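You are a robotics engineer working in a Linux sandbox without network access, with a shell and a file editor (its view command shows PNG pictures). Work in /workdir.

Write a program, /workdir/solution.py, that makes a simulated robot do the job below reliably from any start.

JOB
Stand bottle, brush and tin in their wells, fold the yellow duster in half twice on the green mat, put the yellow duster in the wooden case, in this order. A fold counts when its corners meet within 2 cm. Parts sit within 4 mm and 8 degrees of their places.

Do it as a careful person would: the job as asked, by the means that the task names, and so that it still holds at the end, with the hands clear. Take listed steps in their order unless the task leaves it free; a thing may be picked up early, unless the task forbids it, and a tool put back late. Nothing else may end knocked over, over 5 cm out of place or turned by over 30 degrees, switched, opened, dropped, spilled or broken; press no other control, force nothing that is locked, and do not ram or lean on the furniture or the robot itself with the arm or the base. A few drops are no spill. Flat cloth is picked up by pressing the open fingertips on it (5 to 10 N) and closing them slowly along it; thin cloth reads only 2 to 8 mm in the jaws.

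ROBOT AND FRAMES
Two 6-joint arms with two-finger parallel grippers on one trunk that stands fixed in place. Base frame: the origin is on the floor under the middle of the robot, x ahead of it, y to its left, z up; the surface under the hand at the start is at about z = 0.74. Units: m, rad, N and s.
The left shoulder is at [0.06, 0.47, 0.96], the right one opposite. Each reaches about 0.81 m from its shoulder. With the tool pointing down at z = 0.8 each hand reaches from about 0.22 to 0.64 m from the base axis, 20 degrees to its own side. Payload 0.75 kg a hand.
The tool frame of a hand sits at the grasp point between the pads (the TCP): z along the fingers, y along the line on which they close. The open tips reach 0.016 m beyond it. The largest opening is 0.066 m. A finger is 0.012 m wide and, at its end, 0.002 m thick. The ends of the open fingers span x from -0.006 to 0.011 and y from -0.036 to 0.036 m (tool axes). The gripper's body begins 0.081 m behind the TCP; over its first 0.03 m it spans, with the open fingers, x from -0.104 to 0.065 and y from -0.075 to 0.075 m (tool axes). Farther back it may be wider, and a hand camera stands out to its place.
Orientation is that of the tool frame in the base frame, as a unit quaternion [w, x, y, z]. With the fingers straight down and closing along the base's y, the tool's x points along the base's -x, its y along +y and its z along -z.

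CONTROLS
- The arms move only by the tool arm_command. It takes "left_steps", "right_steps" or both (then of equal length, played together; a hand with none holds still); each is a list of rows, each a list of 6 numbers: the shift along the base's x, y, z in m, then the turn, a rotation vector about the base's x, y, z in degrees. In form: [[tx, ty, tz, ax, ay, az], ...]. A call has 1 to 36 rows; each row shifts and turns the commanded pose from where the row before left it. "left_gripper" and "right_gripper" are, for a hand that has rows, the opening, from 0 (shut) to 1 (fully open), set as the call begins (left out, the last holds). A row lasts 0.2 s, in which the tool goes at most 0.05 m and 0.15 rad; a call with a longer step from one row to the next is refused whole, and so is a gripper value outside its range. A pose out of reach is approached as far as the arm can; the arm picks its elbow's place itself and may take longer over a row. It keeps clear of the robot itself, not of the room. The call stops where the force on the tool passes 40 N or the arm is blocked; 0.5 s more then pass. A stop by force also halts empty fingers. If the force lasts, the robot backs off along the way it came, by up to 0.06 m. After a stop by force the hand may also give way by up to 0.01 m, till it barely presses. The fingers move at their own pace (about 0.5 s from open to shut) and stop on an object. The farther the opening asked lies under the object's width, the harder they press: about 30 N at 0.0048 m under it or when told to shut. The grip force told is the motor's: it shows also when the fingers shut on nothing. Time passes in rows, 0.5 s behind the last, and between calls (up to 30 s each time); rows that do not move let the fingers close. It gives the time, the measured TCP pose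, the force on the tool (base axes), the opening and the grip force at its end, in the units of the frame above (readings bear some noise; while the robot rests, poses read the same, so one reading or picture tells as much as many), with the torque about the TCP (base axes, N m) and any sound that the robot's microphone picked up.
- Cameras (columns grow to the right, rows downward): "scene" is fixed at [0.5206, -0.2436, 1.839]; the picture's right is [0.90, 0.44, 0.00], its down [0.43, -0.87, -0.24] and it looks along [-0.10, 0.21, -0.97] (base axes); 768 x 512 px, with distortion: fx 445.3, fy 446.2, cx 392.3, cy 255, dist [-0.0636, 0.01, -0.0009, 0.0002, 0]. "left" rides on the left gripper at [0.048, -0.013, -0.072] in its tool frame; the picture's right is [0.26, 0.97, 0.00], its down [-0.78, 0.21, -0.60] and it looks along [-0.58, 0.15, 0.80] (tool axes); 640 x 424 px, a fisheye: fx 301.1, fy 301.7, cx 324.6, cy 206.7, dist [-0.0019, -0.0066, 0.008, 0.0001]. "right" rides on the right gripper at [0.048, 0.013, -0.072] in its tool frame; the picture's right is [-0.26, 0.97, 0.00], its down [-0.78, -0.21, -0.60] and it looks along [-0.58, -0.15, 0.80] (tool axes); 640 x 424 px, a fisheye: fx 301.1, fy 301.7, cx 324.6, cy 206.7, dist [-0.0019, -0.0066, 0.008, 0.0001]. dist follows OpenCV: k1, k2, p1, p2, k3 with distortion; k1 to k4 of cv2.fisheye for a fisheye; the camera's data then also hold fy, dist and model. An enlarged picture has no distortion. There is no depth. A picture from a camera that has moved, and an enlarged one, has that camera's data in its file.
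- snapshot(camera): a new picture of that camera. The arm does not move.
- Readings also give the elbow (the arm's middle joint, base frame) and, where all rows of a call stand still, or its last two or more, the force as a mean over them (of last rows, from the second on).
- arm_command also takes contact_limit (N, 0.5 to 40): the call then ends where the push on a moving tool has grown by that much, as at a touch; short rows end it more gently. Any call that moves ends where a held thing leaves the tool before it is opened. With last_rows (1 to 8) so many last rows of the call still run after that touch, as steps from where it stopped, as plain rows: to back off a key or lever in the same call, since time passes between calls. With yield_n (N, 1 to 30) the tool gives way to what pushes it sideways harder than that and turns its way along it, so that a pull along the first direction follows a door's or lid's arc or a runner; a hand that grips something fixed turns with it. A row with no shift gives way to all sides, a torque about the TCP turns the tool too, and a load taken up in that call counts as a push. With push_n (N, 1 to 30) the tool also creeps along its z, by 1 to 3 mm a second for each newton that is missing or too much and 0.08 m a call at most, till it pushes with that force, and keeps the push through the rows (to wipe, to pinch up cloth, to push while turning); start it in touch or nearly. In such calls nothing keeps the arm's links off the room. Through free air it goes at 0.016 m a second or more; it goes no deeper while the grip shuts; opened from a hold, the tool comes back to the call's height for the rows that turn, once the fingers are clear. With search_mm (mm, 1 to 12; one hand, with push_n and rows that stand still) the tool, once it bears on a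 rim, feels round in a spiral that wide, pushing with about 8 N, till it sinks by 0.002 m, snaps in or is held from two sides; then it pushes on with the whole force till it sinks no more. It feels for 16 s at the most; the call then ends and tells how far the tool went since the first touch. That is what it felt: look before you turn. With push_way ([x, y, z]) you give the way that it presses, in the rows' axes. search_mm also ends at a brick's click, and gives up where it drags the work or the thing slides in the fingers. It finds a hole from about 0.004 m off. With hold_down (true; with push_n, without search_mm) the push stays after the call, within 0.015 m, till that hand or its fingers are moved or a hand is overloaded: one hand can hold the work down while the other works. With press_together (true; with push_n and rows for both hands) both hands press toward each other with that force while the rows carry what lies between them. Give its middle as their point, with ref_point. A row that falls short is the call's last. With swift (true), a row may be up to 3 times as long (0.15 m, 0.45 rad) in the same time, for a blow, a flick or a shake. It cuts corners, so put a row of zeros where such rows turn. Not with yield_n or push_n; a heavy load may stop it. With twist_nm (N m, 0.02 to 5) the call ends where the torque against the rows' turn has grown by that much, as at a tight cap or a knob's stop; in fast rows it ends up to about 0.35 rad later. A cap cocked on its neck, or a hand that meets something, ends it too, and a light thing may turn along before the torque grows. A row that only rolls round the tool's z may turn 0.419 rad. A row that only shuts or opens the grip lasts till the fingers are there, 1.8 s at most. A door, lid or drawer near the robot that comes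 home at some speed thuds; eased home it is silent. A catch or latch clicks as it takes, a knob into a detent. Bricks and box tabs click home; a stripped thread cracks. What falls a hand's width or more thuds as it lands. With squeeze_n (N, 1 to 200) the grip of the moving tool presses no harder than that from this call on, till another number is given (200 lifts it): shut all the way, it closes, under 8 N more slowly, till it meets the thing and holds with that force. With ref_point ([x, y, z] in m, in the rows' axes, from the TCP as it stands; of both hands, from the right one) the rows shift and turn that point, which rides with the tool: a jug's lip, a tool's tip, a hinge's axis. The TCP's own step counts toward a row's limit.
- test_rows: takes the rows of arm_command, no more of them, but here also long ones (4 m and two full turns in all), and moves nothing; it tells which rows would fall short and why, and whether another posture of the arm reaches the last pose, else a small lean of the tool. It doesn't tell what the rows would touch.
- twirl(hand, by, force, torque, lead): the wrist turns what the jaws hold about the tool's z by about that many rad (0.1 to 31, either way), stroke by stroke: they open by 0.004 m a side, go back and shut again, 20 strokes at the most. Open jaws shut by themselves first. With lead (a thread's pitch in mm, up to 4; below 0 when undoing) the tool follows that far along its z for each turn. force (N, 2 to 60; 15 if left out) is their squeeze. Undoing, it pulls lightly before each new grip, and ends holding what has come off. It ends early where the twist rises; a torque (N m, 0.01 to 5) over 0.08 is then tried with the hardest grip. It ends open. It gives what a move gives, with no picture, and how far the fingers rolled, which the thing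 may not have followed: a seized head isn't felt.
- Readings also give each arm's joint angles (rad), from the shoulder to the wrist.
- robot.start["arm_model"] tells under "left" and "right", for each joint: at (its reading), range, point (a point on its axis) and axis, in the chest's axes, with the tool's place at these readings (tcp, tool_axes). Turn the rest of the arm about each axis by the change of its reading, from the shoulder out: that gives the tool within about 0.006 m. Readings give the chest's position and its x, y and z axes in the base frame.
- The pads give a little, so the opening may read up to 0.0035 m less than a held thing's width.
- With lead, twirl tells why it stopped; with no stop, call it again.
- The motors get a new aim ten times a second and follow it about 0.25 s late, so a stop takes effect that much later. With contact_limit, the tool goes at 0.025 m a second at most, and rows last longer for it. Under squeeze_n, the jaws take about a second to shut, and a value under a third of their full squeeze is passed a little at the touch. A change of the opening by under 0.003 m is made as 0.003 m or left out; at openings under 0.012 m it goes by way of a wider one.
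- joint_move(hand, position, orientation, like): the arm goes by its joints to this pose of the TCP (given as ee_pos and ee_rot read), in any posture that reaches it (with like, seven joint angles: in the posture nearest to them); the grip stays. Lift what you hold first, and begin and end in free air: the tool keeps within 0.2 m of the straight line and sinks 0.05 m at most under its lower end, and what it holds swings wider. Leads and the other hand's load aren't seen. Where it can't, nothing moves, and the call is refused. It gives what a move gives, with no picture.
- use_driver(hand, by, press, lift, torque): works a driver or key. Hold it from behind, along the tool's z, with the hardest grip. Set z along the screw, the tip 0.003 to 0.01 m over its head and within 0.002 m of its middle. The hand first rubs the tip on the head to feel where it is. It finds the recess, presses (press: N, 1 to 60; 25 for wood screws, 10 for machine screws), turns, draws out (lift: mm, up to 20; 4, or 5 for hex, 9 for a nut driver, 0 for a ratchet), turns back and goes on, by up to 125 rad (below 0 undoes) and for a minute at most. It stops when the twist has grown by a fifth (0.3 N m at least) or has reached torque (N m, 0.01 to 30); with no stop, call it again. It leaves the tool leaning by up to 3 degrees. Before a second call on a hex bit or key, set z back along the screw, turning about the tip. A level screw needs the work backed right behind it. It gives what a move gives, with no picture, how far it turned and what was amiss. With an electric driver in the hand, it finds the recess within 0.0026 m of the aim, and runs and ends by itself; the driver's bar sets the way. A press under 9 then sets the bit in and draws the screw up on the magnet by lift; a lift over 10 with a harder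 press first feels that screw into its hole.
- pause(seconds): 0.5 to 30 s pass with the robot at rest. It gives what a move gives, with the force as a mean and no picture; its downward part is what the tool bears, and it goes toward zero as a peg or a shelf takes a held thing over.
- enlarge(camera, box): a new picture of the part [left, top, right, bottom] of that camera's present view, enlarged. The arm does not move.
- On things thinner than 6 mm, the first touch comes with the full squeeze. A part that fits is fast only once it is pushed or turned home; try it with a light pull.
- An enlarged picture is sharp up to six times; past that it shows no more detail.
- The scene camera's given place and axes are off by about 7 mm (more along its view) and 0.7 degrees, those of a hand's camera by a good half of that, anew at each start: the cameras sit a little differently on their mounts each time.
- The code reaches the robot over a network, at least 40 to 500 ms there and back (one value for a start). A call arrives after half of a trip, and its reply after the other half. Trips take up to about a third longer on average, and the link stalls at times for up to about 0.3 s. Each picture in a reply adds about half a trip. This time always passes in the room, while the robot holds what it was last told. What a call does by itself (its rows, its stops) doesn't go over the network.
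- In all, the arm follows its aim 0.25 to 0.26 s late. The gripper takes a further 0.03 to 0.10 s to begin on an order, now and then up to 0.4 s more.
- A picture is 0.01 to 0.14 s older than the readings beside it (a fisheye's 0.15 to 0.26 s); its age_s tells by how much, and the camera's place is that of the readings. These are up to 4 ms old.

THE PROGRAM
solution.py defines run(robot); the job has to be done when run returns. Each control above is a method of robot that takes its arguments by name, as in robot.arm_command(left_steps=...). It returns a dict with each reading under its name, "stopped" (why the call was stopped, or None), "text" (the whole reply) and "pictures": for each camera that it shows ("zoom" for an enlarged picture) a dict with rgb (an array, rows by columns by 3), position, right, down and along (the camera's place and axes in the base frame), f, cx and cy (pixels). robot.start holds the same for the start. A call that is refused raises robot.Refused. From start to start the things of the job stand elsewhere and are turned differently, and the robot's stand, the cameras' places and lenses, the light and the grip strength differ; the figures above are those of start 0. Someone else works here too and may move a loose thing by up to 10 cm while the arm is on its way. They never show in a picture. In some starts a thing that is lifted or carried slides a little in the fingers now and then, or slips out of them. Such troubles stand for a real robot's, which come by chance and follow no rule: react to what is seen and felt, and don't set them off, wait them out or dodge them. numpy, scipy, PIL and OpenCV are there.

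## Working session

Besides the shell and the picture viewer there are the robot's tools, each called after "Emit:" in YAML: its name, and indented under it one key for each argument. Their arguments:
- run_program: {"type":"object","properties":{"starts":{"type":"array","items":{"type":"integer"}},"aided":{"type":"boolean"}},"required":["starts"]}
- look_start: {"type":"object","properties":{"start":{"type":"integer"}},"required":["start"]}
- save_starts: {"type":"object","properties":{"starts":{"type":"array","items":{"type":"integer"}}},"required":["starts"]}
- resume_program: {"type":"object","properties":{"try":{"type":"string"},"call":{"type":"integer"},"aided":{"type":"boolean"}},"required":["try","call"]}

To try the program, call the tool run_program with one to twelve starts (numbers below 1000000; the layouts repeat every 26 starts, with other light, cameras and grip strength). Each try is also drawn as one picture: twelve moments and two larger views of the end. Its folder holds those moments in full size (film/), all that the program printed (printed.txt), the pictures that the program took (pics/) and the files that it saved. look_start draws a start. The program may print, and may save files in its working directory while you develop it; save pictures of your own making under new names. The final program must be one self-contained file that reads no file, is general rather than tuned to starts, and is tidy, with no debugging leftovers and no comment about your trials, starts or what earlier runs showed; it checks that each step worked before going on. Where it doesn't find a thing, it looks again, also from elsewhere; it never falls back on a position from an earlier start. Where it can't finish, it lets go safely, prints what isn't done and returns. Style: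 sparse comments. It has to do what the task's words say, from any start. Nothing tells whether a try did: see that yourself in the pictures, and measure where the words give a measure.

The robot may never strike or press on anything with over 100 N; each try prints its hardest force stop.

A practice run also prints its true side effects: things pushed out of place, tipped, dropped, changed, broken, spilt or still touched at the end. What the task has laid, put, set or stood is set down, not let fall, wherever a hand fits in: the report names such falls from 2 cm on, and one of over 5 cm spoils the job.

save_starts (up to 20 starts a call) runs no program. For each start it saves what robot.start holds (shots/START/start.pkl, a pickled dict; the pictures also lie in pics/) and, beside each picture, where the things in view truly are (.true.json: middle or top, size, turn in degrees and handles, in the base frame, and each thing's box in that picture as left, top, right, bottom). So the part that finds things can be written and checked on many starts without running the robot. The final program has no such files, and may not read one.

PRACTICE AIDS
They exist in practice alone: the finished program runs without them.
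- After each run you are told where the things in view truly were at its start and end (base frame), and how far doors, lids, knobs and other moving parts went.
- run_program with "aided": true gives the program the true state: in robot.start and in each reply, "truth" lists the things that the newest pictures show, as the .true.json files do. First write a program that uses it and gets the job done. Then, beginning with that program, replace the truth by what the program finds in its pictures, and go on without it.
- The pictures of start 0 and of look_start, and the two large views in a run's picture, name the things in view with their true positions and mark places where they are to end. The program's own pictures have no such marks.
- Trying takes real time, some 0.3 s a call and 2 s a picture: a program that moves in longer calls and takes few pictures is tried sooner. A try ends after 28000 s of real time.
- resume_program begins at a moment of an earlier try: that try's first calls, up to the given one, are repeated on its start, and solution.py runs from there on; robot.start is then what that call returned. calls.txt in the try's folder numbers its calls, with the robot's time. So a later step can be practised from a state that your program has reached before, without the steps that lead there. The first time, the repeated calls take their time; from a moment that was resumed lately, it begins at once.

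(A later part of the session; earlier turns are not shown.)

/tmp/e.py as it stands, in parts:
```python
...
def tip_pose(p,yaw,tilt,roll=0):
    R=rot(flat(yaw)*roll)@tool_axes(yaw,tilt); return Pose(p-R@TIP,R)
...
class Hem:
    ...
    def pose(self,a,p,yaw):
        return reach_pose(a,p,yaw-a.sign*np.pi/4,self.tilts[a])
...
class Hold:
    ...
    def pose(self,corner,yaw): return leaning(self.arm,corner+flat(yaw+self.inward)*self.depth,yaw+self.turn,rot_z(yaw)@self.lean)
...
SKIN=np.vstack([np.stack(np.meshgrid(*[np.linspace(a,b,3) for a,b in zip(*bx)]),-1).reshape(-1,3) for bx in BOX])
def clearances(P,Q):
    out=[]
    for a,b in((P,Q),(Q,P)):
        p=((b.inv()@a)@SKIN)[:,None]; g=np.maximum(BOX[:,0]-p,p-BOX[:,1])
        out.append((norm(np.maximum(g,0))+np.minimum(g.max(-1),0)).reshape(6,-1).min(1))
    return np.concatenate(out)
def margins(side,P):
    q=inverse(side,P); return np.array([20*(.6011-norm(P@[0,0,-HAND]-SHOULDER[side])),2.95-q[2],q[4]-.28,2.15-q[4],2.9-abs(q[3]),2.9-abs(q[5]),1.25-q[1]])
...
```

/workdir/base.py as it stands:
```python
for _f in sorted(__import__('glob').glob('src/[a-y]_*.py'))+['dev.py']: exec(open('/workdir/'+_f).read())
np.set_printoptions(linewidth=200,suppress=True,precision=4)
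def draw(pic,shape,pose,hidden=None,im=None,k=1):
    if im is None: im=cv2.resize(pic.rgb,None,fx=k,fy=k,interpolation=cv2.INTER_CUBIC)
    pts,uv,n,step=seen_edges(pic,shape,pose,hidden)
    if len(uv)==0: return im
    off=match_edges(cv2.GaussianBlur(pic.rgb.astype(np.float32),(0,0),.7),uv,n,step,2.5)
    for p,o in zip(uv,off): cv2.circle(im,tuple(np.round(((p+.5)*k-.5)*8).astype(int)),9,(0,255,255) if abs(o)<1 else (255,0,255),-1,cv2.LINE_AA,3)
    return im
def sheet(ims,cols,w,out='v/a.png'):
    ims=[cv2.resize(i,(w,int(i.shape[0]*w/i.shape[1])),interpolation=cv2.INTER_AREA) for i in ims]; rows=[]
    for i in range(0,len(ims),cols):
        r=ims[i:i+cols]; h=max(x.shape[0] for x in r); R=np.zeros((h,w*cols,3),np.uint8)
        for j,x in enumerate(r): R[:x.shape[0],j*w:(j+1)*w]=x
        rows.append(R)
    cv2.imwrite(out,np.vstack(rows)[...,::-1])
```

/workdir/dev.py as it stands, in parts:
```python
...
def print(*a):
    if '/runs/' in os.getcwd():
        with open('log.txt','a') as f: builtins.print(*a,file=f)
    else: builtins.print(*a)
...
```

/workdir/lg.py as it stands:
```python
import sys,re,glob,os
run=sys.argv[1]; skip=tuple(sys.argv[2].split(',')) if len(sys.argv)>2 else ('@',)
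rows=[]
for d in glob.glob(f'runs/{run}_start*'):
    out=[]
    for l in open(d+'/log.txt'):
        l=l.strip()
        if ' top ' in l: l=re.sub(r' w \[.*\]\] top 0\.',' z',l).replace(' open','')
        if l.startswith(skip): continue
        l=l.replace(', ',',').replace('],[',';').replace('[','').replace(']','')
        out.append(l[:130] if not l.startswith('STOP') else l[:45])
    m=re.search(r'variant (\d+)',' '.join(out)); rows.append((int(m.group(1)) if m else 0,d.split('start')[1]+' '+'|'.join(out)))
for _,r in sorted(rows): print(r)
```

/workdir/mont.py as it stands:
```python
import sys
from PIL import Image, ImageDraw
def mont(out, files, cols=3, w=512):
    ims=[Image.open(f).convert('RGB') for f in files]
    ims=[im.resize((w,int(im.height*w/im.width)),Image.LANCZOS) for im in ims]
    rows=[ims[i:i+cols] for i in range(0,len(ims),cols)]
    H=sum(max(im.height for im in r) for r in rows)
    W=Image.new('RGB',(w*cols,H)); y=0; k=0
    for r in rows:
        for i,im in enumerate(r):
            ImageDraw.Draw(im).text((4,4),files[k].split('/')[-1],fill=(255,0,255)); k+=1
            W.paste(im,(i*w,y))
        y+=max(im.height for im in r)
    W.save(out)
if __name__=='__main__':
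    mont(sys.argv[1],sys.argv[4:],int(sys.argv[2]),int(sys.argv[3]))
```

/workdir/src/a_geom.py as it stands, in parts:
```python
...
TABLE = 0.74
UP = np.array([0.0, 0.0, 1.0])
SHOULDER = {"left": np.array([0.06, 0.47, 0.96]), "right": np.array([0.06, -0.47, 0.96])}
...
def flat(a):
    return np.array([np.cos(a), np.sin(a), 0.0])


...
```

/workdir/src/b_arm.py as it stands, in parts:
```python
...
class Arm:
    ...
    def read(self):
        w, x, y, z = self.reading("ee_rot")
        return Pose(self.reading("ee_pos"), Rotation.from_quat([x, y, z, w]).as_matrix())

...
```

View /workdir/v/a.png

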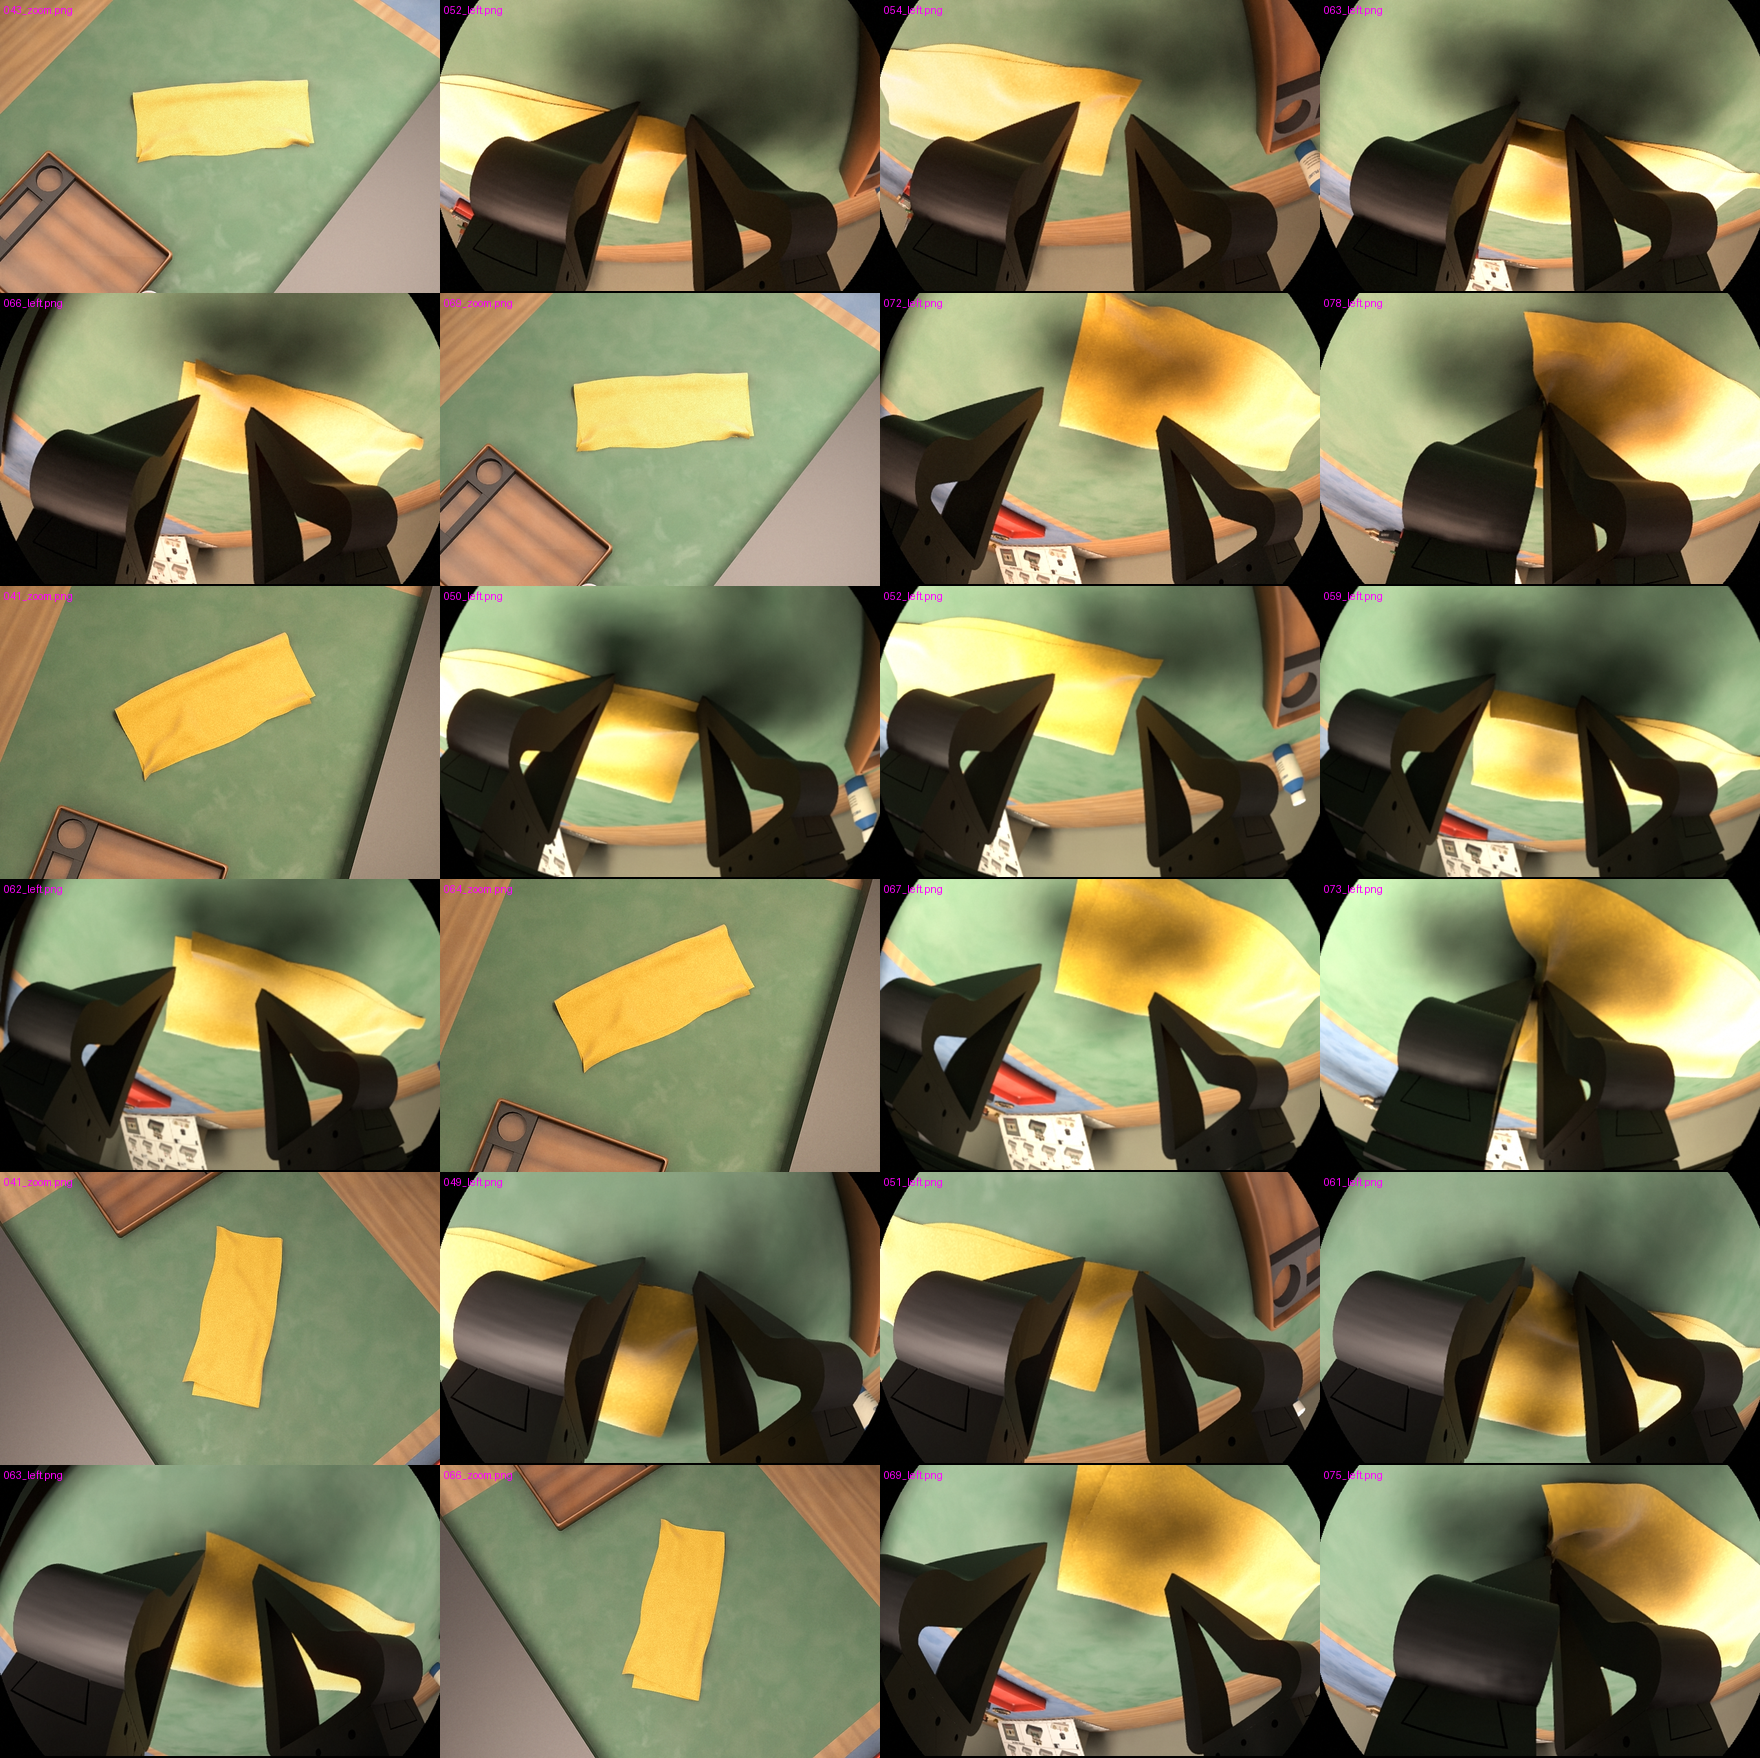

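```bash
cd /workdir && for r in $(ls runs | cut -c1-3 | sort -u | tail -12); do d=$(ls -d runs/${r}_* | head -1); echo "$r $(ls -d runs/${r}_* | wc -l) $(sed -n '/^def run/,$p' $d/solution.py | grep -o 'carry_in\|carry_edge\|flip(\|edge_take\|take_head\|corner_scoop\|edge_scoop\|drape_path' | sort -u | tr '\n' ' ')"; done; cat e13.py e14.py e15.py
```

```text
017 12 
018 9 
019 12 corner_scoop edge_scoop 
020 8 
021 9 
022 6 
023 8 
024 8 carry_in flip( 
025 12 carry_edge drape_path edge_take take_head 
026 12 carry_edge edge_take 
027 12 carry_edge edge_take 
028 12 carry_edge edge_take 
def run(robot):
    rig,case=surveyed(robot); L,R=rig.arms; q=np.pi/4
    V=[2,8,10,3,13,22,28,34,36,29,39,48].index(START); d=[.018,.022][V%2]; rel=V//2%2; print('variant',d,rel)
    A,B,C,D=k=Sight(zs(rig,[.5,-.15,TABLE],[.3,.35,0],'')).quad(); gauge=(k-rig.true).mean(0)*[1,1,0]
    T=lambda i: at_height(rig.true[i].reshape(-1,3).mean(0)+gauge,TABLE)
    yaw=heading(D-A+C-B); H=[Hold(L,A,-q,-q,[-.1,.1],d),Hold(R,B,q,q,[-.1,-.1],d)]; take(rig,H,yaw,.15)
    P=Pair(rig,H,yaw); y=np.radians(-12); o=np.array([.33,-.16,TABLE]); P.drape(yaw,o,y,.253-d*.7); zs(rig,o+X*.06,[.2,.2,.05],'')
    m=T([2,3]); y=heading(np.cross(T(3)-T(2),UP)); u=flat(y)
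    P.go([(m+u*.09+UP*.09,y),(m+u*.025+UP*.04,y)],.015); truth(rig,L,''); R.look()
    P.go([(T([2,3])+UP*.02,y)],.01)
    for h,i in zip(H,(3,2)): let_go(rig,h,T(i),y,rel)
    aside(rig); A,B,C,D=Sight(zs(rig,o+X*.06,[.12,.2,0],'FOLD1')).quad(); errs(rig,'e1',y,[(0,3),(1,2)]); yaw=heading(B+C-A-D)
    H=[Hold(L,A,q,.63,[-.1,-.55],d),Hold(R,D,-q,1.95,[.45,.45],d)]
    take(rig,H[1:],yaw,.1); both(rig,{R:[H[1].pose(H[1].corner+UP*.015,yaw)]},.008)
    take(rig,H[:1],yaw,.45); P=Pair(rig,H,yaw,.002); y=np.radians(-108); o=np.array([.42,-.025,TABLE]); P.drape(yaw,o,y,.289-d*.7); zs(rig,o-Y*.06,[.17,.17,0],'draped')
    u=flat(y); mid=lambda: T([1,2])-rot_z(y)@P.off[0]; m=mid()
    P.go([(m+u*.1+UP*.1,y),(m+u*.025+UP*.045,y)],.015); truth(rig,L,''); R.look()
    P.go([(mid()+UP*.025,y)],.01); truth(rig,L,'down')
    let_go(rig,H[1],mid()+rot_z(y)@P.off[1],y,0,.008); aside(rig,R); H[0].lean*=.3; let_go(rig,H[0],T([1,2]),y,rel,.006); aside(rig,L)
    A,B,C,D=Sight(zs(rig,o-Y*.06,[.12,.12,0],'FOLD2')).quad(); errs(rig,'e2',y,[(0,1),(3,1),(2,1)]); yaw=heading(B+C-A-D)
    h=Hold(L,A,q,q,[0,0],.026); take(rig,[h],yaw,.1); P=Pair(rig,[h],yaw,0); g=flat(-q); o=np.array([.32,0,TABLE]); n=.17; y=-2*q
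    P.go([(P.mid+UP*.02,yaw)],.008,False); print('w',L.width)
    P.go([(P.mid+g*.05+UP*.12,yaw),(o+g*(n+.02)+UP*(n+.03),y)]); robot.pause(seconds=1); truth(rig,L,'hang')
    P.go([(o+g*n+UP*n,y),(o+g*(n-.07)+UP*(n-.04),y),(o+g*.02+UP*.04,y)],.02); let_go(rig,h,o,y,0,.006); aside(rig,L); zs(rig,o+g*.08,[.13,.13,0],'CASE')
def run(robot):
    rig,case=surveyed(robot); L,R=rig.arms; q=np.pi/4
    V=[2,8,10,3,13,22,28,34,36,29,39,48].index(START); twist=V%3>0; hang=V%2; print('variant',twist,hang)
    home=np.array([.46,.33,TABLE]); slide(rig,case,home); rig.park(); x=None
    (S1,S0,F0,F1),T=fold1(rig); s=unit(S1-S0+F1-F0); v=np.cross(s,UP); dy=heading(v)+q; d=.022; print('strip',S0,dy)
    KL=[(0,-.18,.42),(-.79,-.15,.33),(-1.57,-.15,.68)]; KR=[(-.78,.29,-.5),(-.9,.3,-.8),(-.95,-.42,-.55)]
    if not twist: KL=[(0,-.18,.42),(0,-.15,.4),(-.2,-.3,.6)]
    h=Hold(L,S0,q,q,[0,0],d); take(rig,[h],heading(v),.15); pl=h.corner+unit(s+v)*d
    both(rig,{L:[lean_pose(L,pl+UP*.01,KL[0],dy)]},.008)
    pr=F0+s*.016-v*.018; P=tip_pose(pr,dy-q,-.2); rig.travel({R:P+UP*.05+v*.04},grips={R:.048}); R.follow([P+UP*.04],rest=1)
    pr=hand_sight(R).edge(pr-s*.016,-s)+s*.016; P=tip_pose(pr,dy-q,-.2); near(rig,{R:P},{}); press(rig,[R],5); shut(rig,[R],5)
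    both(rig,{R:[lean_pose(R,pr+UP*.015,KR[0],dy)]},.008); print('w',L.width,R.width)
    el=T([0,3])+unit(v-s)*d; er=F1-s*.02-v*.02
    def at(t,a,b): return a+(b-a)*(1-np.cos(t*np.pi))/2+UP*(.015+.095*np.sin(t*np.pi))
    ts=np.linspace(0,1,9)[1:]; [a.rebase() for a in rig.arms]
    both(rig,{L:[lean_pose(L,at(t,pl,el),keyed(KL,t),dy) for t in ts],R:[lean_pose(R,at(t,pr,er),keyed(KR,t),dy) for t in ts]},.015)
    print('w',L.width,R.width)
    open_up(rig,R,.04); aside(rig,R); truth(rig,L,'held'); el=T([0,3])+unit(v-s)*d
    L.rebase(); both(rig,{L:[lean_pose(L,el+UP*.012,np.array(KL[2])*[1,.4,.4],dy),lean_pose(L,el+UP*.005,np.array(KL[2])*[1,.4,.4],dy)]},.006); open_up(rig,L,.05); aside(rig,L)
    zs(rig,S1+unit(v-s)*.09,[.12,.12,0],'FOLD2'); errs(rig,'e2',heading(s),[(0,3),(1,3),(2,3)])
    h=Hold(L,T([0,1,2,3]),-q,-q,[0,0],.024); take(rig,[h],heading(v),.1); P=Pair(rig,[h],heading(v),0); g=flat(-q); y0=heading(v)
    o=home+[-.092,.06,.005]; n=.17
    P.go([(P.mid+UP*.02,y0)],.008,False); print('w',L.width)
    if hang: P.go([(P.mid+flat(y0-q)*.04+UP*.12,y0),(P.mid+UP*(n+.05),y0),(o+g*(n+.02)+UP*(n+.05),0),(o+g*n+UP*n,0),(o+g*(n-.07)+UP*(n-.04),0),(o+g*.02+UP*.04,0)],.02)
    else: P.go([(P.mid+UP*.06,y0),(o+g*.17+UP*.08,0),(o+g*.06+UP*.06,0),(o+g*.02+UP*.035,0)],.02)
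    let_go(rig,h,o,0,0,.006); aside(rig,L); zs(rig,o+g*.08,[.13,.13,0],'CASE')
def run(robot):
    rig,case=surveyed(robot); L,R=rig.arms; q=np.pi/4
    V=[2,8,10,3,13,22,28,34,36,29,39,48].index(START); anti=V%2; d=[.015,.021][V//2%2]; high=[.008,.03][V//4%2]; print('variant anti',anti,d,high)
    home=np.array([.46,.33,TABLE]); slide(rig,case,home); aside(rig)
    (S1,S0,F0,F1),T=fold1(rig); s=unit(S1-S0+F1-F0); v=np.cross(s,UP); dy=heading(v)+q
    KL=[(0,-.1,.47),(.7,-.14,.3),(1.4,-.18,.5)] if anti else [(0,-.25,.42),(0,-.05,.6),(0,0,.68)]
    KR=[(-1.57,0,-.47),(-1.38,.2,-.7),(-1.2,-.47,-.5)]
    h=Hold(L,S0,q,q,[0,0],d+.003); take(rig,[h],heading(v),.15); pl=h.corner+unit(s+v)*h.depth
    both(rig,{L:[lean_pose(L,pl+UP*.008,KL[0],dy)]},.008)
    g=unit(s-v); pr=F0+g*.017; P=tip_pose(pr,dy-2*q,-.42); rig.travel({R:P+UP*.05-g*.04},grips={R:.058}); R.follow([P+UP*.04],rest=1)
    k=hand_sight(R).corner(F0,-g,.045); print('F0 moved',None if k is None else k-F0); pr=(F0 if k is None else k)+g*.017
    P=tip_pose(pr,dy-2*q,-.42); near(rig,{R:P},{}); press(rig,[R],5); shut(rig,[R],5)
    both(rig,{R:[lean_pose(R,pr+UP*.012,KR[0],dy)]},.008); print('w',L.width,R.width)
    out=unit(s-v); el=T([0,3])-out*.006; er=F1-unit(s+v)*.008
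    def at(t,a,b): return a+(b-a)*(1-np.cos(t*np.pi))/2+UP*(.012+(high-.002)*t+.1*np.sin(t*np.pi))
    ts=np.linspace(0,1,9)[1:]; [a.rebase() for a in rig.arms]
    both(rig,{L:[lean_pose(L,at(t,pl,el),keyed(KL,t),dy) for t in ts],R:[lean_pose(R,at(t,pr,er),keyed(KR,t),dy) for t in ts]},.015)
    truth(rig,L,'held'); errs(rig,'e',heading(s),[(1,3),(2,3)])
    rig.play({a:[a.q]*4 for a in rig.arms},grips={L:.05,R:.04})
    both(rig,{L:[L.aim+out*.02+UP*.005,L.aim+out*.04+UP*.05],R:[R.aim+s*.015+UP*.005,R.aim+s*.02-Y*.02+UP*.05]},.01); aside(rig)
    zs(rig,S1-out*.09,[.11,.11,0],'FOLD2'); errs(rig,'e2',heading(s),[(0,3),(1,3),(2,3)])
    c=T([0,3]); hh=heading(-out); w=lambda p: reach_pose(L,p,hh+2*q,0)
    rig.travel({L:w(c-out*.075+UP*.06)},grips={L:.012}); L.follow([w(c-out*.075+UP*.012)],.015); L.follow([w(c-out*.06+UP*.009),w(c+out*.02+UP*.007),w(c+out*.03+UP*.05)],.008); aside(rig,L)
    zs(rig,S1-out*.09,[.11,.11,0],'WIPED'); errs(rig,'e3',heading(s),[(0,3),(1,3),(2,3)])
```

```bash
cd /workdir && for r in 021 022 023 024; do echo == $r; python3 lg.py $r "stall,FOLD1,draped,strip,F0,down,FOLD2,WIPED,held" 2>&1 | cut -c1-330; done; cat e16.py
```

```text
== 021
10 variant True 0|wall l t 12.4 0.445 0.319 0.761 err -13.4   0.   -8.   0.3  1.5 -0.  F -1.6,-0.6,8.1 w 0.0048|None|w 0.0019,0.0019|hang w 0.0016,0.0016 444,149,1009;263,-45,997;255,-41,776;429,160,790 top 1.016 0.17 AD 220 BC 221 max 355|w 0.0016,0.0016|e1 1,3,4;11,-1,3|out of reach left  0.323 -0.095  0.74 |unseen left|out of
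13 variant True 0|wall l t 13.7 0.483 0.266 0.768 err -2.7  0.8 -1.4 0.1 0.3 0.2 F 1.1,-0.8,5.1 w 0.0046|None|w 0.0017,0.0021|hang w 0.0015,0.0021 440,156,1003;265,-42,1001;253,-44,779;424,159,784 top 1.011 0.18 AD 220 BC 222 max 354|w 0.0015,0.0021|e1 -4,-3,2;6,7,2|out of reach left  0.339 -0.099  0.74 |unseen left|out of reach
2 variant False 0|wall l t 12.2 0.462 0.31  0.77  err -3.3  0.4  1.1  0.  -0.1 -0.  F 2.0,-0.8,7.8 w 0.0047|None|w 0.0015,0.0017|hang w 0.0013,0.0017 445,155,1013;265,-36,993;271,-42,774;435,166,796 top 1.02 0.18 AD 218 BC 219 max 355|w 0.0013,0.0017|e1 -5,-7,4;15,-1,2|out of reach left  0.327 -0.112  0.74 |out of reach left  0.
22 variant True 1|wall l t 12.8 0.474 0.267 0.763 err -9.7  2.  -6.4 -0.2  1.  -0.2 F -1.4,-1.2,5.7 w 0.0046|None|w 0.0016,0.0016|hang w 0.0016,0.0016 446,157,1001;269,-45,1000;267,-57,775;435,156,779 top 1.008 0.16 AD 222 BC 225 max 359|w 0.0016,0.0016|e1 -14,-11,3;8,1,4|unseen left|w 0.0 0.0022|w 0.0 0.0022|end l t 104.8 0.517
28 variant False 0|wall l t 12.5 0.464 0.311 0.772 err  0.6 -0.8  2.8  0.  -0.8 -0.  F -3.3,1.4,5.6 w 0.0046|None|w 0.0018,0.0018|hang w 0.0018,0.0018 449,157,1013;265,-42,1002;298,-66,773;452,166,796 top 1.02 0.16 AD 217 BC 233 max 361|w 0.0018,0.0018|e1 1,3,4;5,4,8|out of reach left  0.341 -0.109  0.74 |unseen left|out of reac
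29 variant False 1|wall l t 12.7 0.485 0.265 0.768 err -1.7  0.2 -1.2 0.3 0.1 0.  F 2.7,-1.4,7.4 w 0.0046|None|w 0.0017,0.0017|hang w 0.0017,0.0017 445,156,1012;264,-45,1002;275,-59,775;498,114,797 top 1.017 0.19 AD 225 BC 228 max 362|w 0.0017,0.0017|e1 -7,-7,3;8,6,4|unseen left|w 0.0 0.0023|w 0.0 0.0023|end l t 109.4 0.517 0.09
3 variant False 1|wall l t 12.8 0.484 0.264 0.771 err -2.6  0.2  1.6 0.2 0.  0.2 F 3.4,-1.5,7.9 w 0.0046|None|w 0.0017,0.001|hang w 0.0017,0.001 439,163,1005;274,-43,1005;258,-43,781;477,136,792 top 1.01 0.22 AD 218 BC 225 max 354|w 0.0017,0.001|e1 -2,-2,3;10,6,6|unseen left|w 0.0 0.0026|w 0.0 0.0026|end l t 107.6 0.529 0.082 0.
36 variant True 0|wall l t 13.0 0.45  0.32  0.765 err -8.9  0.4 -4.2 0.1 1.  0.2 F 2.6,-2.4,8.1 w 0.0047|None|w 0.002,0.002|hang w 0.002,0.002 439,155,1007;254,-45,997;246,-26,770;428,174,788 top 1.013 0.19 AD 220 BC 228 max 355|w 0.002,0.002|e1 -16,-9,2;-3,5,1|w 0.0023 0.0027|w 0.0027 0.0027|end l t 121.2 0.502 0.095 0.764 err 
8 variant True 1|wall l t 12.4 0.458 0.311 0.767 err -5.9 -0.2 -2.1 0.1 0.1 0.6 F 0.6,1.0,5.3 w 0.0047|None|w 0.0398,0.0016|hang w 0.0398,0.0 278,-77,741;264,-39,1015;226,-13,778;446,-103,744 top 1.015 0.28 AD 170 BC 241 max 333|w 0.0398,0.0|out of reach left  0.432 -0.208  0.83  -0.25|out of reach left  0.462 -0.151  0.78  0.07
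== 022
10 variant True 0|w 0.0022,0.0019|hang w 0.0022,0.0019 425,179,1010;242,-12,1000;237,-8,777;411,187,792 top 1.017 0.18 AD 219 BC 223 max 353|w 0.0022,0.0019|e1 3,4,3;7,10,1|w 0.0026 0.0035|w 0.0026 0.0035|e2 8,-2,1;4,-26,15;3,-12,7|retry left 0.008 4.1,-3.2,8.0|w 0.0032|CASE z789 0.25 AD 176 BC 15 max 178
13 variant True 0|w 0.0019,0.0019|hang w 0.0017,0.0019 424,188,1005;242,-11,1001;289,-53,778;464,164,796 top 1.013 0.22 AD 214 BC 232 max 358|w 0.0017,0.0019|e1 -5,5,4;7,5,11|w 0.0023 0.0|w 0.0021 0.0|e2 9,6,1;20,-11,9;24,-6,0|w 0.0032|STOP stopped in row 5 (left hand): the held t|CASE z794 0.32 AD 21 BC 14 max 267
2 variant False 0|w 0.0015,0.0021|hang w 0.0015,0.0017 425,185,1010;241,-3,987;232,22,770;461,181,796 top 1.017 0.19 AD 217 BC 219 max 348|w 0.0015,0.0017|e1 5,-5,5;18,-1,6|w 0.0023 0.0|w 0.0023 0.0|e2 0,4,1;-27,4,11;-37,10,6|w 0.0063|CASE z797 0.31 AD 9 BC 18 max 237
22 variant True 1|w 0.0018,0.0016|hang w 0.0018,0.0015 425,189,1002;249,-14,1005;271,-32,760;464,172,791 top 1.008 0.18 AD 215 BC 247 max 362|w 0.0018,0.0015|e1 -14,-4,2;4,5,2|w 0.0022 0.0|w 0.0022 0.0|e2 -7,17,0;6,20,15;3,25,8|w 0.0029|CASE z803 0.2 AD 128 BC 11 max 147
3 variant False 1|w 0.0017,0.0017|hang w 0.0017,0.0017 423,177,999;241,-11,1001;232,-27,777;448,161,778 top 1.009 0.18 AD 223 BC 225 max 357|w 0.0017,0.0017|e1 10,-9,1;11,0,10|w 0.002 0.0|w 0.002 0.0|e2 0,0,1;21,-8,30;13,0,30|w 0.003|CASE z802 0.19 AD 146 BC 41 max 181
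8 variant True 1|w 0.0017,0.0017|hang w 0.0017,0.0017 429,187,1010;240,-5,992;252,-13,771;436,188,790 top 1.018 0.15 AD 220 BC 221 max 358|w 0.0016,0.0017|e1 0,-6,3;11,7,1|retry left 0.0379 4.6,-15.5,1.2|w 0.002 0.0025|w 0.0021 0.0024|e2 5,-9,1;-12,-19,4;-19,-6,6|unseen left|retry left 0.0081 -2.6,4.3,7.6|w 0.003|CASE z789 0.26 
== 023
10 variant anti 0 0.021 0.008|w 0.0019,0.0019|hang w 0.0019,0.0019 425,178,1010;240,-12,998;234,-10,778;407,192,794 top 1.018 0.18 AD 217 BC 220 max 354|w 0.0019,0.0019|e1 3,6,2;10,-4,2|w 0.0026 0.0016|e -6,18,25;-10,24,26|e2 11,-1,0;-9,19,19;-10,26,12|e3 13,-1,1;32,34,30;19,41,18
13 variant anti 0 0.015 0.03|w 0.0019,0.0021|hang w 0.0017,0.0021 422,185,1011;249,-9,995;263,-39,776;466,159,794 top 1.017 0.19 AD 223 BC 221 max 361|w 0.0017,0.0021|e1 12,11,9;7,12,1|w 0.0021 0.0017|e 12,0,63;0,6,58|e2 16,-4,0;12,32,24;-26,16,2|e3 16,-4,1;34,34,20;-25,18,3
2 variant anti 0 0.015 0.008|w 0.0015,0.0017|hang w 0.0013,0.0015 423,185,1001;245,-8,994;240,-21,775;405,193,782 top 1.009 0.18 AD 220 BC 219 max 356|w 0.0013,0.0015|e1 9,0,6;12,5,1|w 0.0023 0.0013|out of reach right 0.543 0.071 0.758 0.1|e 2,-9,28;-4,0,32|e2 1,-2,0;83,-17,8;89,-25,2|e3 3,-1,0;62,-68,13;65,-71,1
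22 variant anti 1 0.015 0.03|w 0.0016,0.0016|hang w 0.0013,0.0016 426,180,1003;245,-14,1007;239,-16,775;423,180,782 top 1.01 0.18 AD 221 BC 232 max 354|w 0.0013,0.0016|e1 -28,-18,1;15,-13,9|w 0.0016 0.0019|e -14,31,44;-17,32,45|e2 -11,31,1;-41,17,21;-53,9,7|e3 -11,31,1;62,46,11;-28,19,11
28 variant anti 0 0.021 0.03|w 0.0019,0.0018|hang w 0.0018,0.0016 421,178,1017;247,-10,997;256,-30,779;471,158,801 top 1.017 0.17 AD 223 BC 219 max 357|w 0.0018,0.0016|e1 6,-3,12;13,6,1|w 0.003 0.0016|e 13,8,49;-57,-21,10|e2 0,-6,1;-32,-15,27;-57,-21,9|e3 6,-2,1;-16,-5,32;-41,-5,18
3 variant anti 1 0.021 0.008|w 0.001,0.002|hang w 0.0007,0.0013 425,178,1011;246,-13,1003;232,8,758;441,191,787 top 1.013 0.23 AD 225 BC 246 max 361|w 0.0007,0.0013|e1 7,4,8;7,7,1|w 0.002 0.0017|e -12,1,28;-17,-4,34|e2 10,-3,0;10,30,23;-26,12,13|e3 11,-2,0;30,12,49;-20,19,15
34 variant anti 1 0.021 0.03|w 0.0023,0.0022|hang w 0.0022,0.0022 428,178,1008;244,-5,994;239,-12,773;463,163,786 top 1.02 0.18 AD 225 BC 221 max 356|w 0.0022,0.0022|e1 16,8,0;10,10,1|w 0.0025 0.0016|e 4,-7,45;3,-9,58|e2 5,-17,-1;76,28,9;73,26,11|e3 4,-9,1;77,29,7;73,31,14
8 variant anti 1 0.015 0.008|w 0.0017,0.0017|hang w 0.0015,0.0017 431,188,1018;244,-8,1005;241,-5,782;468,168,797 top 1.021 0.14 AD 225 BC 223 max 359|w 0.0015,0.0017|e1 1,1,7;7,10,1|w 0.002 0.0017|e -6,-1,20;-12,-3,30|e2 16,-1,1;22,10,38;10,-7,43|e3 17,1,1;81,44,10;75,47,13
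== 024
10 variant anti 0 0.08|w 0.0016,0.0019|hang w 0.0016,0.0019 425,177,1014;239,-12,999;235,-3,775;396,197,801 top 1.022 0.18 AD 216 BC 224 max 354|w 0.0016,0.0019|e1 -6,-2,1;12,-5,3|w 0.0035 0.0019|FLIP z785 0.28 AD 9 BC 20 max 90|e2 0,9,2;-78,14,19;-90,10,3|unseen left|w 0.0042|e3 23,7,-1;43,23,42;3,-14,29|w 0.0026|z  3. 25. 55. 
13 variant anti 0 0.05|w 0.0017,0.0017|hang w 0.0017,0.0017 424,183,1006;249,-9,996;239,-14,775;472,149,792 top 1.013 0.19 AD 222 BC 221 max 356|w 0.0017,0.0017|e1 14,10,4;3,9,2|w 0.0025 0.0013|FLIP z778 0.28 AD 13 BC 12 max 92|e2 7,-10,4;-29,64,7;-39,70,11|w 0.0021|e3 6,-13,0;-4,1,8;6,13,19|w 0.0021|z  2. 45. 56.  1.|CASE z784 
2 variant anti 0 0.05|w 0.0015,0.0023|hang w 0.0015,0.0017 423,183,1004;239,-7,993;233,9,772;408,199,788 top 1.012 0.19 AD 217 BC 222 max 347|w 0.0015,0.0017|e1 1,-5,3;15,-4,0|w 0.0025 0.0015|FLIP z773 0.27 AD 6 BC 28 max 101|e2 0,6,1;-72,50,27;-90,45,5|unseen left|w 0.0021|e3 3,4,1;17,54,11;33,14,1|w 0.0027|z  2. 40. 28.  1.|CA
22 variant anti 1 0.05|w 0.0016,0.0016|hang w 0.0016,0.0016 425,174,1013;245,-13,1003;242,-31,775;413,185,783 top 1.013 0.19 AD 231 BC 229 max 364|w 0.0016,0.0016|e1 -19,-17,7;16,-14,9|w 0.0016 0.0022|FLIP z774 0.3 AD 21 BC 42 max 96|e2 -6,19,6;-19,90,24;-56,72,31|w 0.0022|e3 -15,32,5;3,18,14;-15,15,28|w 0.0033|z 50. 64. 71.  1.
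28 variant anti 0 0.08|retry right 0.0474 1.5,1.5,0.2|w 0.0018,0.0018|hang w 0.0018,0.0018 422,176,1014;239,-5,1004;237,-8,776;453,171,798 top 1.021 0.2 AD 218 BC 228 max 353|w 0.0018,0.0018|e1 -20,-15,5;14,-3,10|w 0.0022 0.0018|FLIP z783 0.28 AD 18 BC 26 max 145|e2 -5,16,5;-108,66,18;-131,62,6|unseen left|retry left 0.0 -6.7,9.
3 variant anti 1 0.08|w 0.0017,0.0017|hang w 0.0017,0.0017 425,187,1005;245,-14,1001;259,-36,774;458,167,792 top 1.012 0.17 AD 216 BC 228 max 361|w 0.0017,0.0017|e1 4,9,6;10,4,6|w 0.002 0.0017|FLIP z778 0.29 AD 9 BC 52 max 125|e2 7,-3,5;-72,25,33;-117,13,10|unseen left|w 0.0026|e3 7,0,0;41,10,29;-17,7,31|w 0.0023|z  8. 43. 32.  
34 variant anti 1 0.08|unseen right|w 0.0016,0.0022|hang w 0.0014,0.0022 426,182,1012;246,-6,991;242,-9,770;466,168,789 top 1.018 0.19 AD 227 BC 221 max 359|w 0.0014,0.0022|e1 13,8,8;16,-1,2|w 0.0023 0.002|FLIP z774 0.26 AD 15 BC 23 max 143|e2 5,-13,6;-102,53,9;-124,49,4|unseen left|w 0.002|e3 10,-18,0;16,2,15;5,3,4|w 0.0023|z  
8 variant anti 1 0.05|w 0.0016,0.0017|hang w 0.0015,0.0016 432,181,1031;243,-9,1012;240,-9,785;445,183,794 top 1.031 0.18 AD 237 BC 227 max 365|w 0.0015,0.0016|e1 -10,-5,7;12,4,8|w 0.0019 0.0019|FLIP z785 0.29 AD 12 BC 72 max 104|e2 0,11,5;-24,69,33;-90,51,9|unseen left|w 0.0022|e3 2,11,0;-15,84,16;-48,22,20|w 0.0026|z  4. 25. 2
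def run(robot):
    rig,case=surveyed(robot); L,R=rig.arms; q=np.pi/4
    V=[2,8,10,3,13,22,28,34,36,29,39,48].index(START); anti=V%2; z=[.05,.08][V//2%2]; print('variant anti',anti,z)
    home=np.array([.46,.35,TABLE]); slide(rig,case,home); aside(rig)
    k,T=fold1(rig); sl=.125+np.sqrt(.1**2-z*z); s,v=flip(rig,k,anti,.02,z,z,sl,sl+.025); out=unit(s-v); c=k[0]-out*.08
    S=Sight(zs(rig,c,[.12,.12,0],'FLIP'),high=(.8,.23)); errs(rig,'e2',heading(s),[(0,3),(1,3),(2,3)])
    y=heading(v)+.3; h=Hold(L,T([1,2]),-q,-q,[0,0],.02); take(rig,[h],y,.1,6); P=Pair(rig,[h],y,0); goal=T([0,3])-out*.003
    P.go([(P.mid+UP*.025,y)],.008,False); print('w',L.width)
    P.go([(goal-out*.015+UP*.035,heading(v))],.012); let_go(rig,h,goal,heading(v),0,.006); aside(rig,L)
    zs(rig,c,[.12,.12,0],'FOLD2'); errs(rig,'e3',heading(s),[(0,3),(1,3),(2,3)])
    carry_in(rig,T,v,home,.024,8)
```

```bash
cd /workdir && f=""; for s in 13 22 29 39 48; do n=$(ls runs/027_start$s/pics/*zoom.png | sed -n 3p); f="$f $(ls runs/027_start$s/pics/*.png | grep -v right | sed -n "\#$n#,\$p" | sed -n '3,7p')"; done; python3 mont.py v/a.png 5 380 $f
```

```text
(no output)
```

View /workdir/v/a.png

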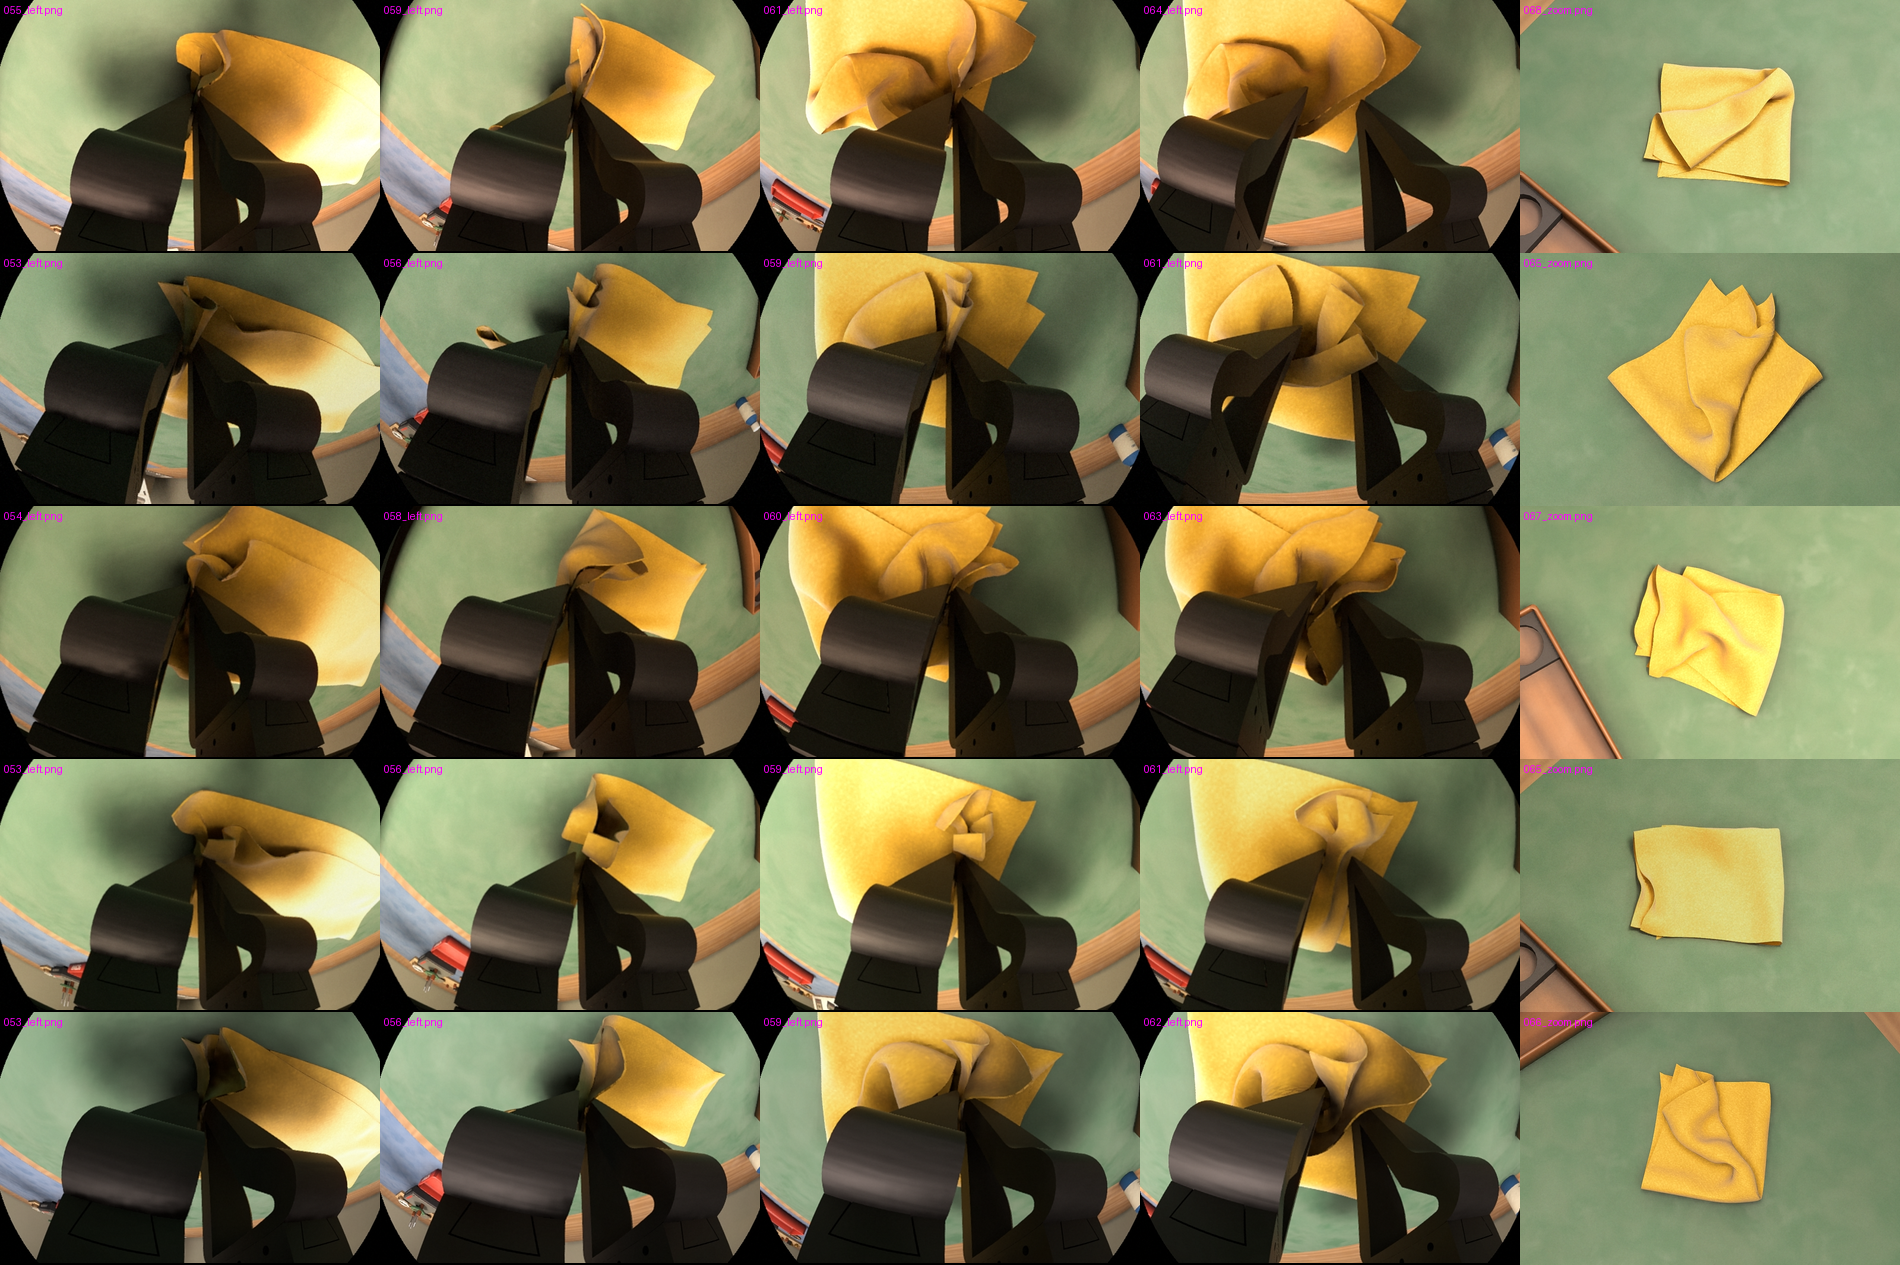

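```bash
cd /workdir && cat > t26.py <<'E'
exec(open('base.py').read())
for f in ('cl2','cl3','cl4','cl5'): exec(open(f+'.py').read())
for name,(hl,tl,hr,tr) in dict(motors=(-90,38,90,38),motors30=(-90,30,90,30),cams=(90,-20,-90,-20),cams25=(90,-25,-90,-25),mix=(90,-25,90,35),mix2=(-90,35,-90,-25)).items():
  for y0 in (.095,.07):
    out=[]
    for x,z in((.27,0),(.40,.12),(.53,.01)):
        P=tip_pose(np.array([x,y0-.018,TABLE+z]),np.radians(hl),np.radians(tl)); Q=tip_pose(np.array([x,y0-.106,TABLE+z]),np.radians(hr),np.radians(tr))
        ml,mr=margins('left',P),margins('right',Q)
        out.append('%.2f(%d) %.2f(%d)'%(ml.min(),ml.argmin(),mr.min(),mr.argmin()))
    print(name,y0,'clear %.3f'%clearances(P,Q).min(),'low %.3f'%(min((P@SKIN[:81])[:,2].min(),(Q@SKIN[:81])[:,2].min())-TABLE-.01),out)
class A_: pass
L,R=A_(),A_(); L.side,R.side='left','right'; q=np.pi/4
H=[Hold(L,None,-q,-q,[-.1,.1],.022),Hold(R,None,q,q,[-.1,-.1],.022)]
y=-2*q;u=flat(y);o=np.array([.395,.095,TABLE]);n=.2376
for p in (o-u*.04+UP*(n+.025),o+u*.05+UP*(n-.04),o+u*.09+UP*(n-.05),o+u*n*.55+UP*n*.46,o+u*.025+UP*.04,o):
    P=[h.pose(p+X*s*.143,y) for h,s in zip(H,(1,-1))]
    print(p,[(round(np.degrees(np.arccos(-a.R[2,2]))),round(margins(s,a).min(),2),int(margins(s,a).argmin())) for a,s in zip(P,SHOULDER)],round(clearances(*P).min(),3),(P[1]@SKIN)[:,0].min().round(3))
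E
python3 t26.py
```

```text
motors 0.095 clear 0.036 low 0.027 ['0.13(2) 0.06(2)', '0.43(2) 0.43(2)', '0.27(6) 0.13(6)']
motors 0.07 clear 0.036 low 0.027 ['0.10(2) 0.08(2)', '0.42(2) 0.42(2)', '0.23(6) 0.19(6)']
motors30 0.095 clear -0.002 low 0.040 ['0.03(2) 0.05(2)', '0.49(2) 0.53(2)', '0.26(6) 0.07(6)']
motors30 0.07 clear -0.002 low 0.040 ['0.03(2) 0.04(2)', '0.50(2) 0.51(2)', '0.20(6) 0.16(6)']
cams 0.095 clear 0.031 low 0.054 ['0.09(2) 0.19(2)', '0.61(2) 0.60(6)', '0.22(6) -0.08(6)']
cams 0.07 clear 0.031 low 0.054 ['0.12(2) 0.15(2)', '0.64(2) 0.66(2)', '0.15(6) 0.09(6)']
cams25 0.095 clear 0.048 low 0.042 ['0.03(2) 0.09(2)', '0.54(2) 0.60(2)', '0.25(6) 0.04(6)']
cams25 0.07 clear 0.048 low 0.042 ['0.05(2) 0.06(2)', '0.55(2) 0.57(2)', '0.19(6) 0.14(6)']
mix 0.095 clear 0.049 low 0.032 ['0.03(2) 0.04(2)', '0.54(2) 0.46(2)', '0.25(6) 0.11(6)']
mix 0.07 clear 0.049 low 0.032 ['0.05(2) 0.05(2)', '0.55(2) 0.45(2)', '0.19(6) 0.18(6)']
mix2 0.095 clear 0.049 low 0.032 ['0.08(2) 0.09(2)', '0.44(2) 0.60(2)', '0.27(6) 0.04(6)']
mix2 0.07 clear 0.049 low 0.032 ['0.06(2) 0.06(2)', '0.45(2) 0.57(2)', '0.22(6) 0.14(6)']
[0.395  0.135  1.0026] [(14, np.float64(0.17), 0), (23, np.float64(0.17), 0)] 0.092 0.153
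[0.395  0.045  0.9376] [(21, np.float64(0.15), 0), (8, np.float64(0.35), 0)] 0.061 0.173
[0.395  0.005  0.9276] [(27, np.float64(0.12), 0), (8, np.float64(0.64), 3)] 0.056 0.173
[ 0.395  -0.0357  0.8493] [(32, np.float64(0.17), 0), (8, np.float64(0.72), 6)] 0.047 0.173
[0.395 0.07  0.78 ] [(11, np.float64(0.14), 6), (8, np.float64(0.25), 6)] 0.071 0.173
[0.395 0.095 0.74 ] [(10, np.float64(0.15), 6), (7, np.float64(0.15), 6)] 0.076 0.169
```

```bash
cd /workdir && f=""; for s in 8 36 29 39; do n=$(ls runs/028_start$s/pics/*zoom.png | sed -n 4p); f="$f $(ls runs/028_start$s/pics/*.png | grep -v right | sed -n "\#$n#,\$p" | sed -n '3,6p')"; done; python3 mont.py v/a.png 4 380 $f
```

```text
(no output)
```

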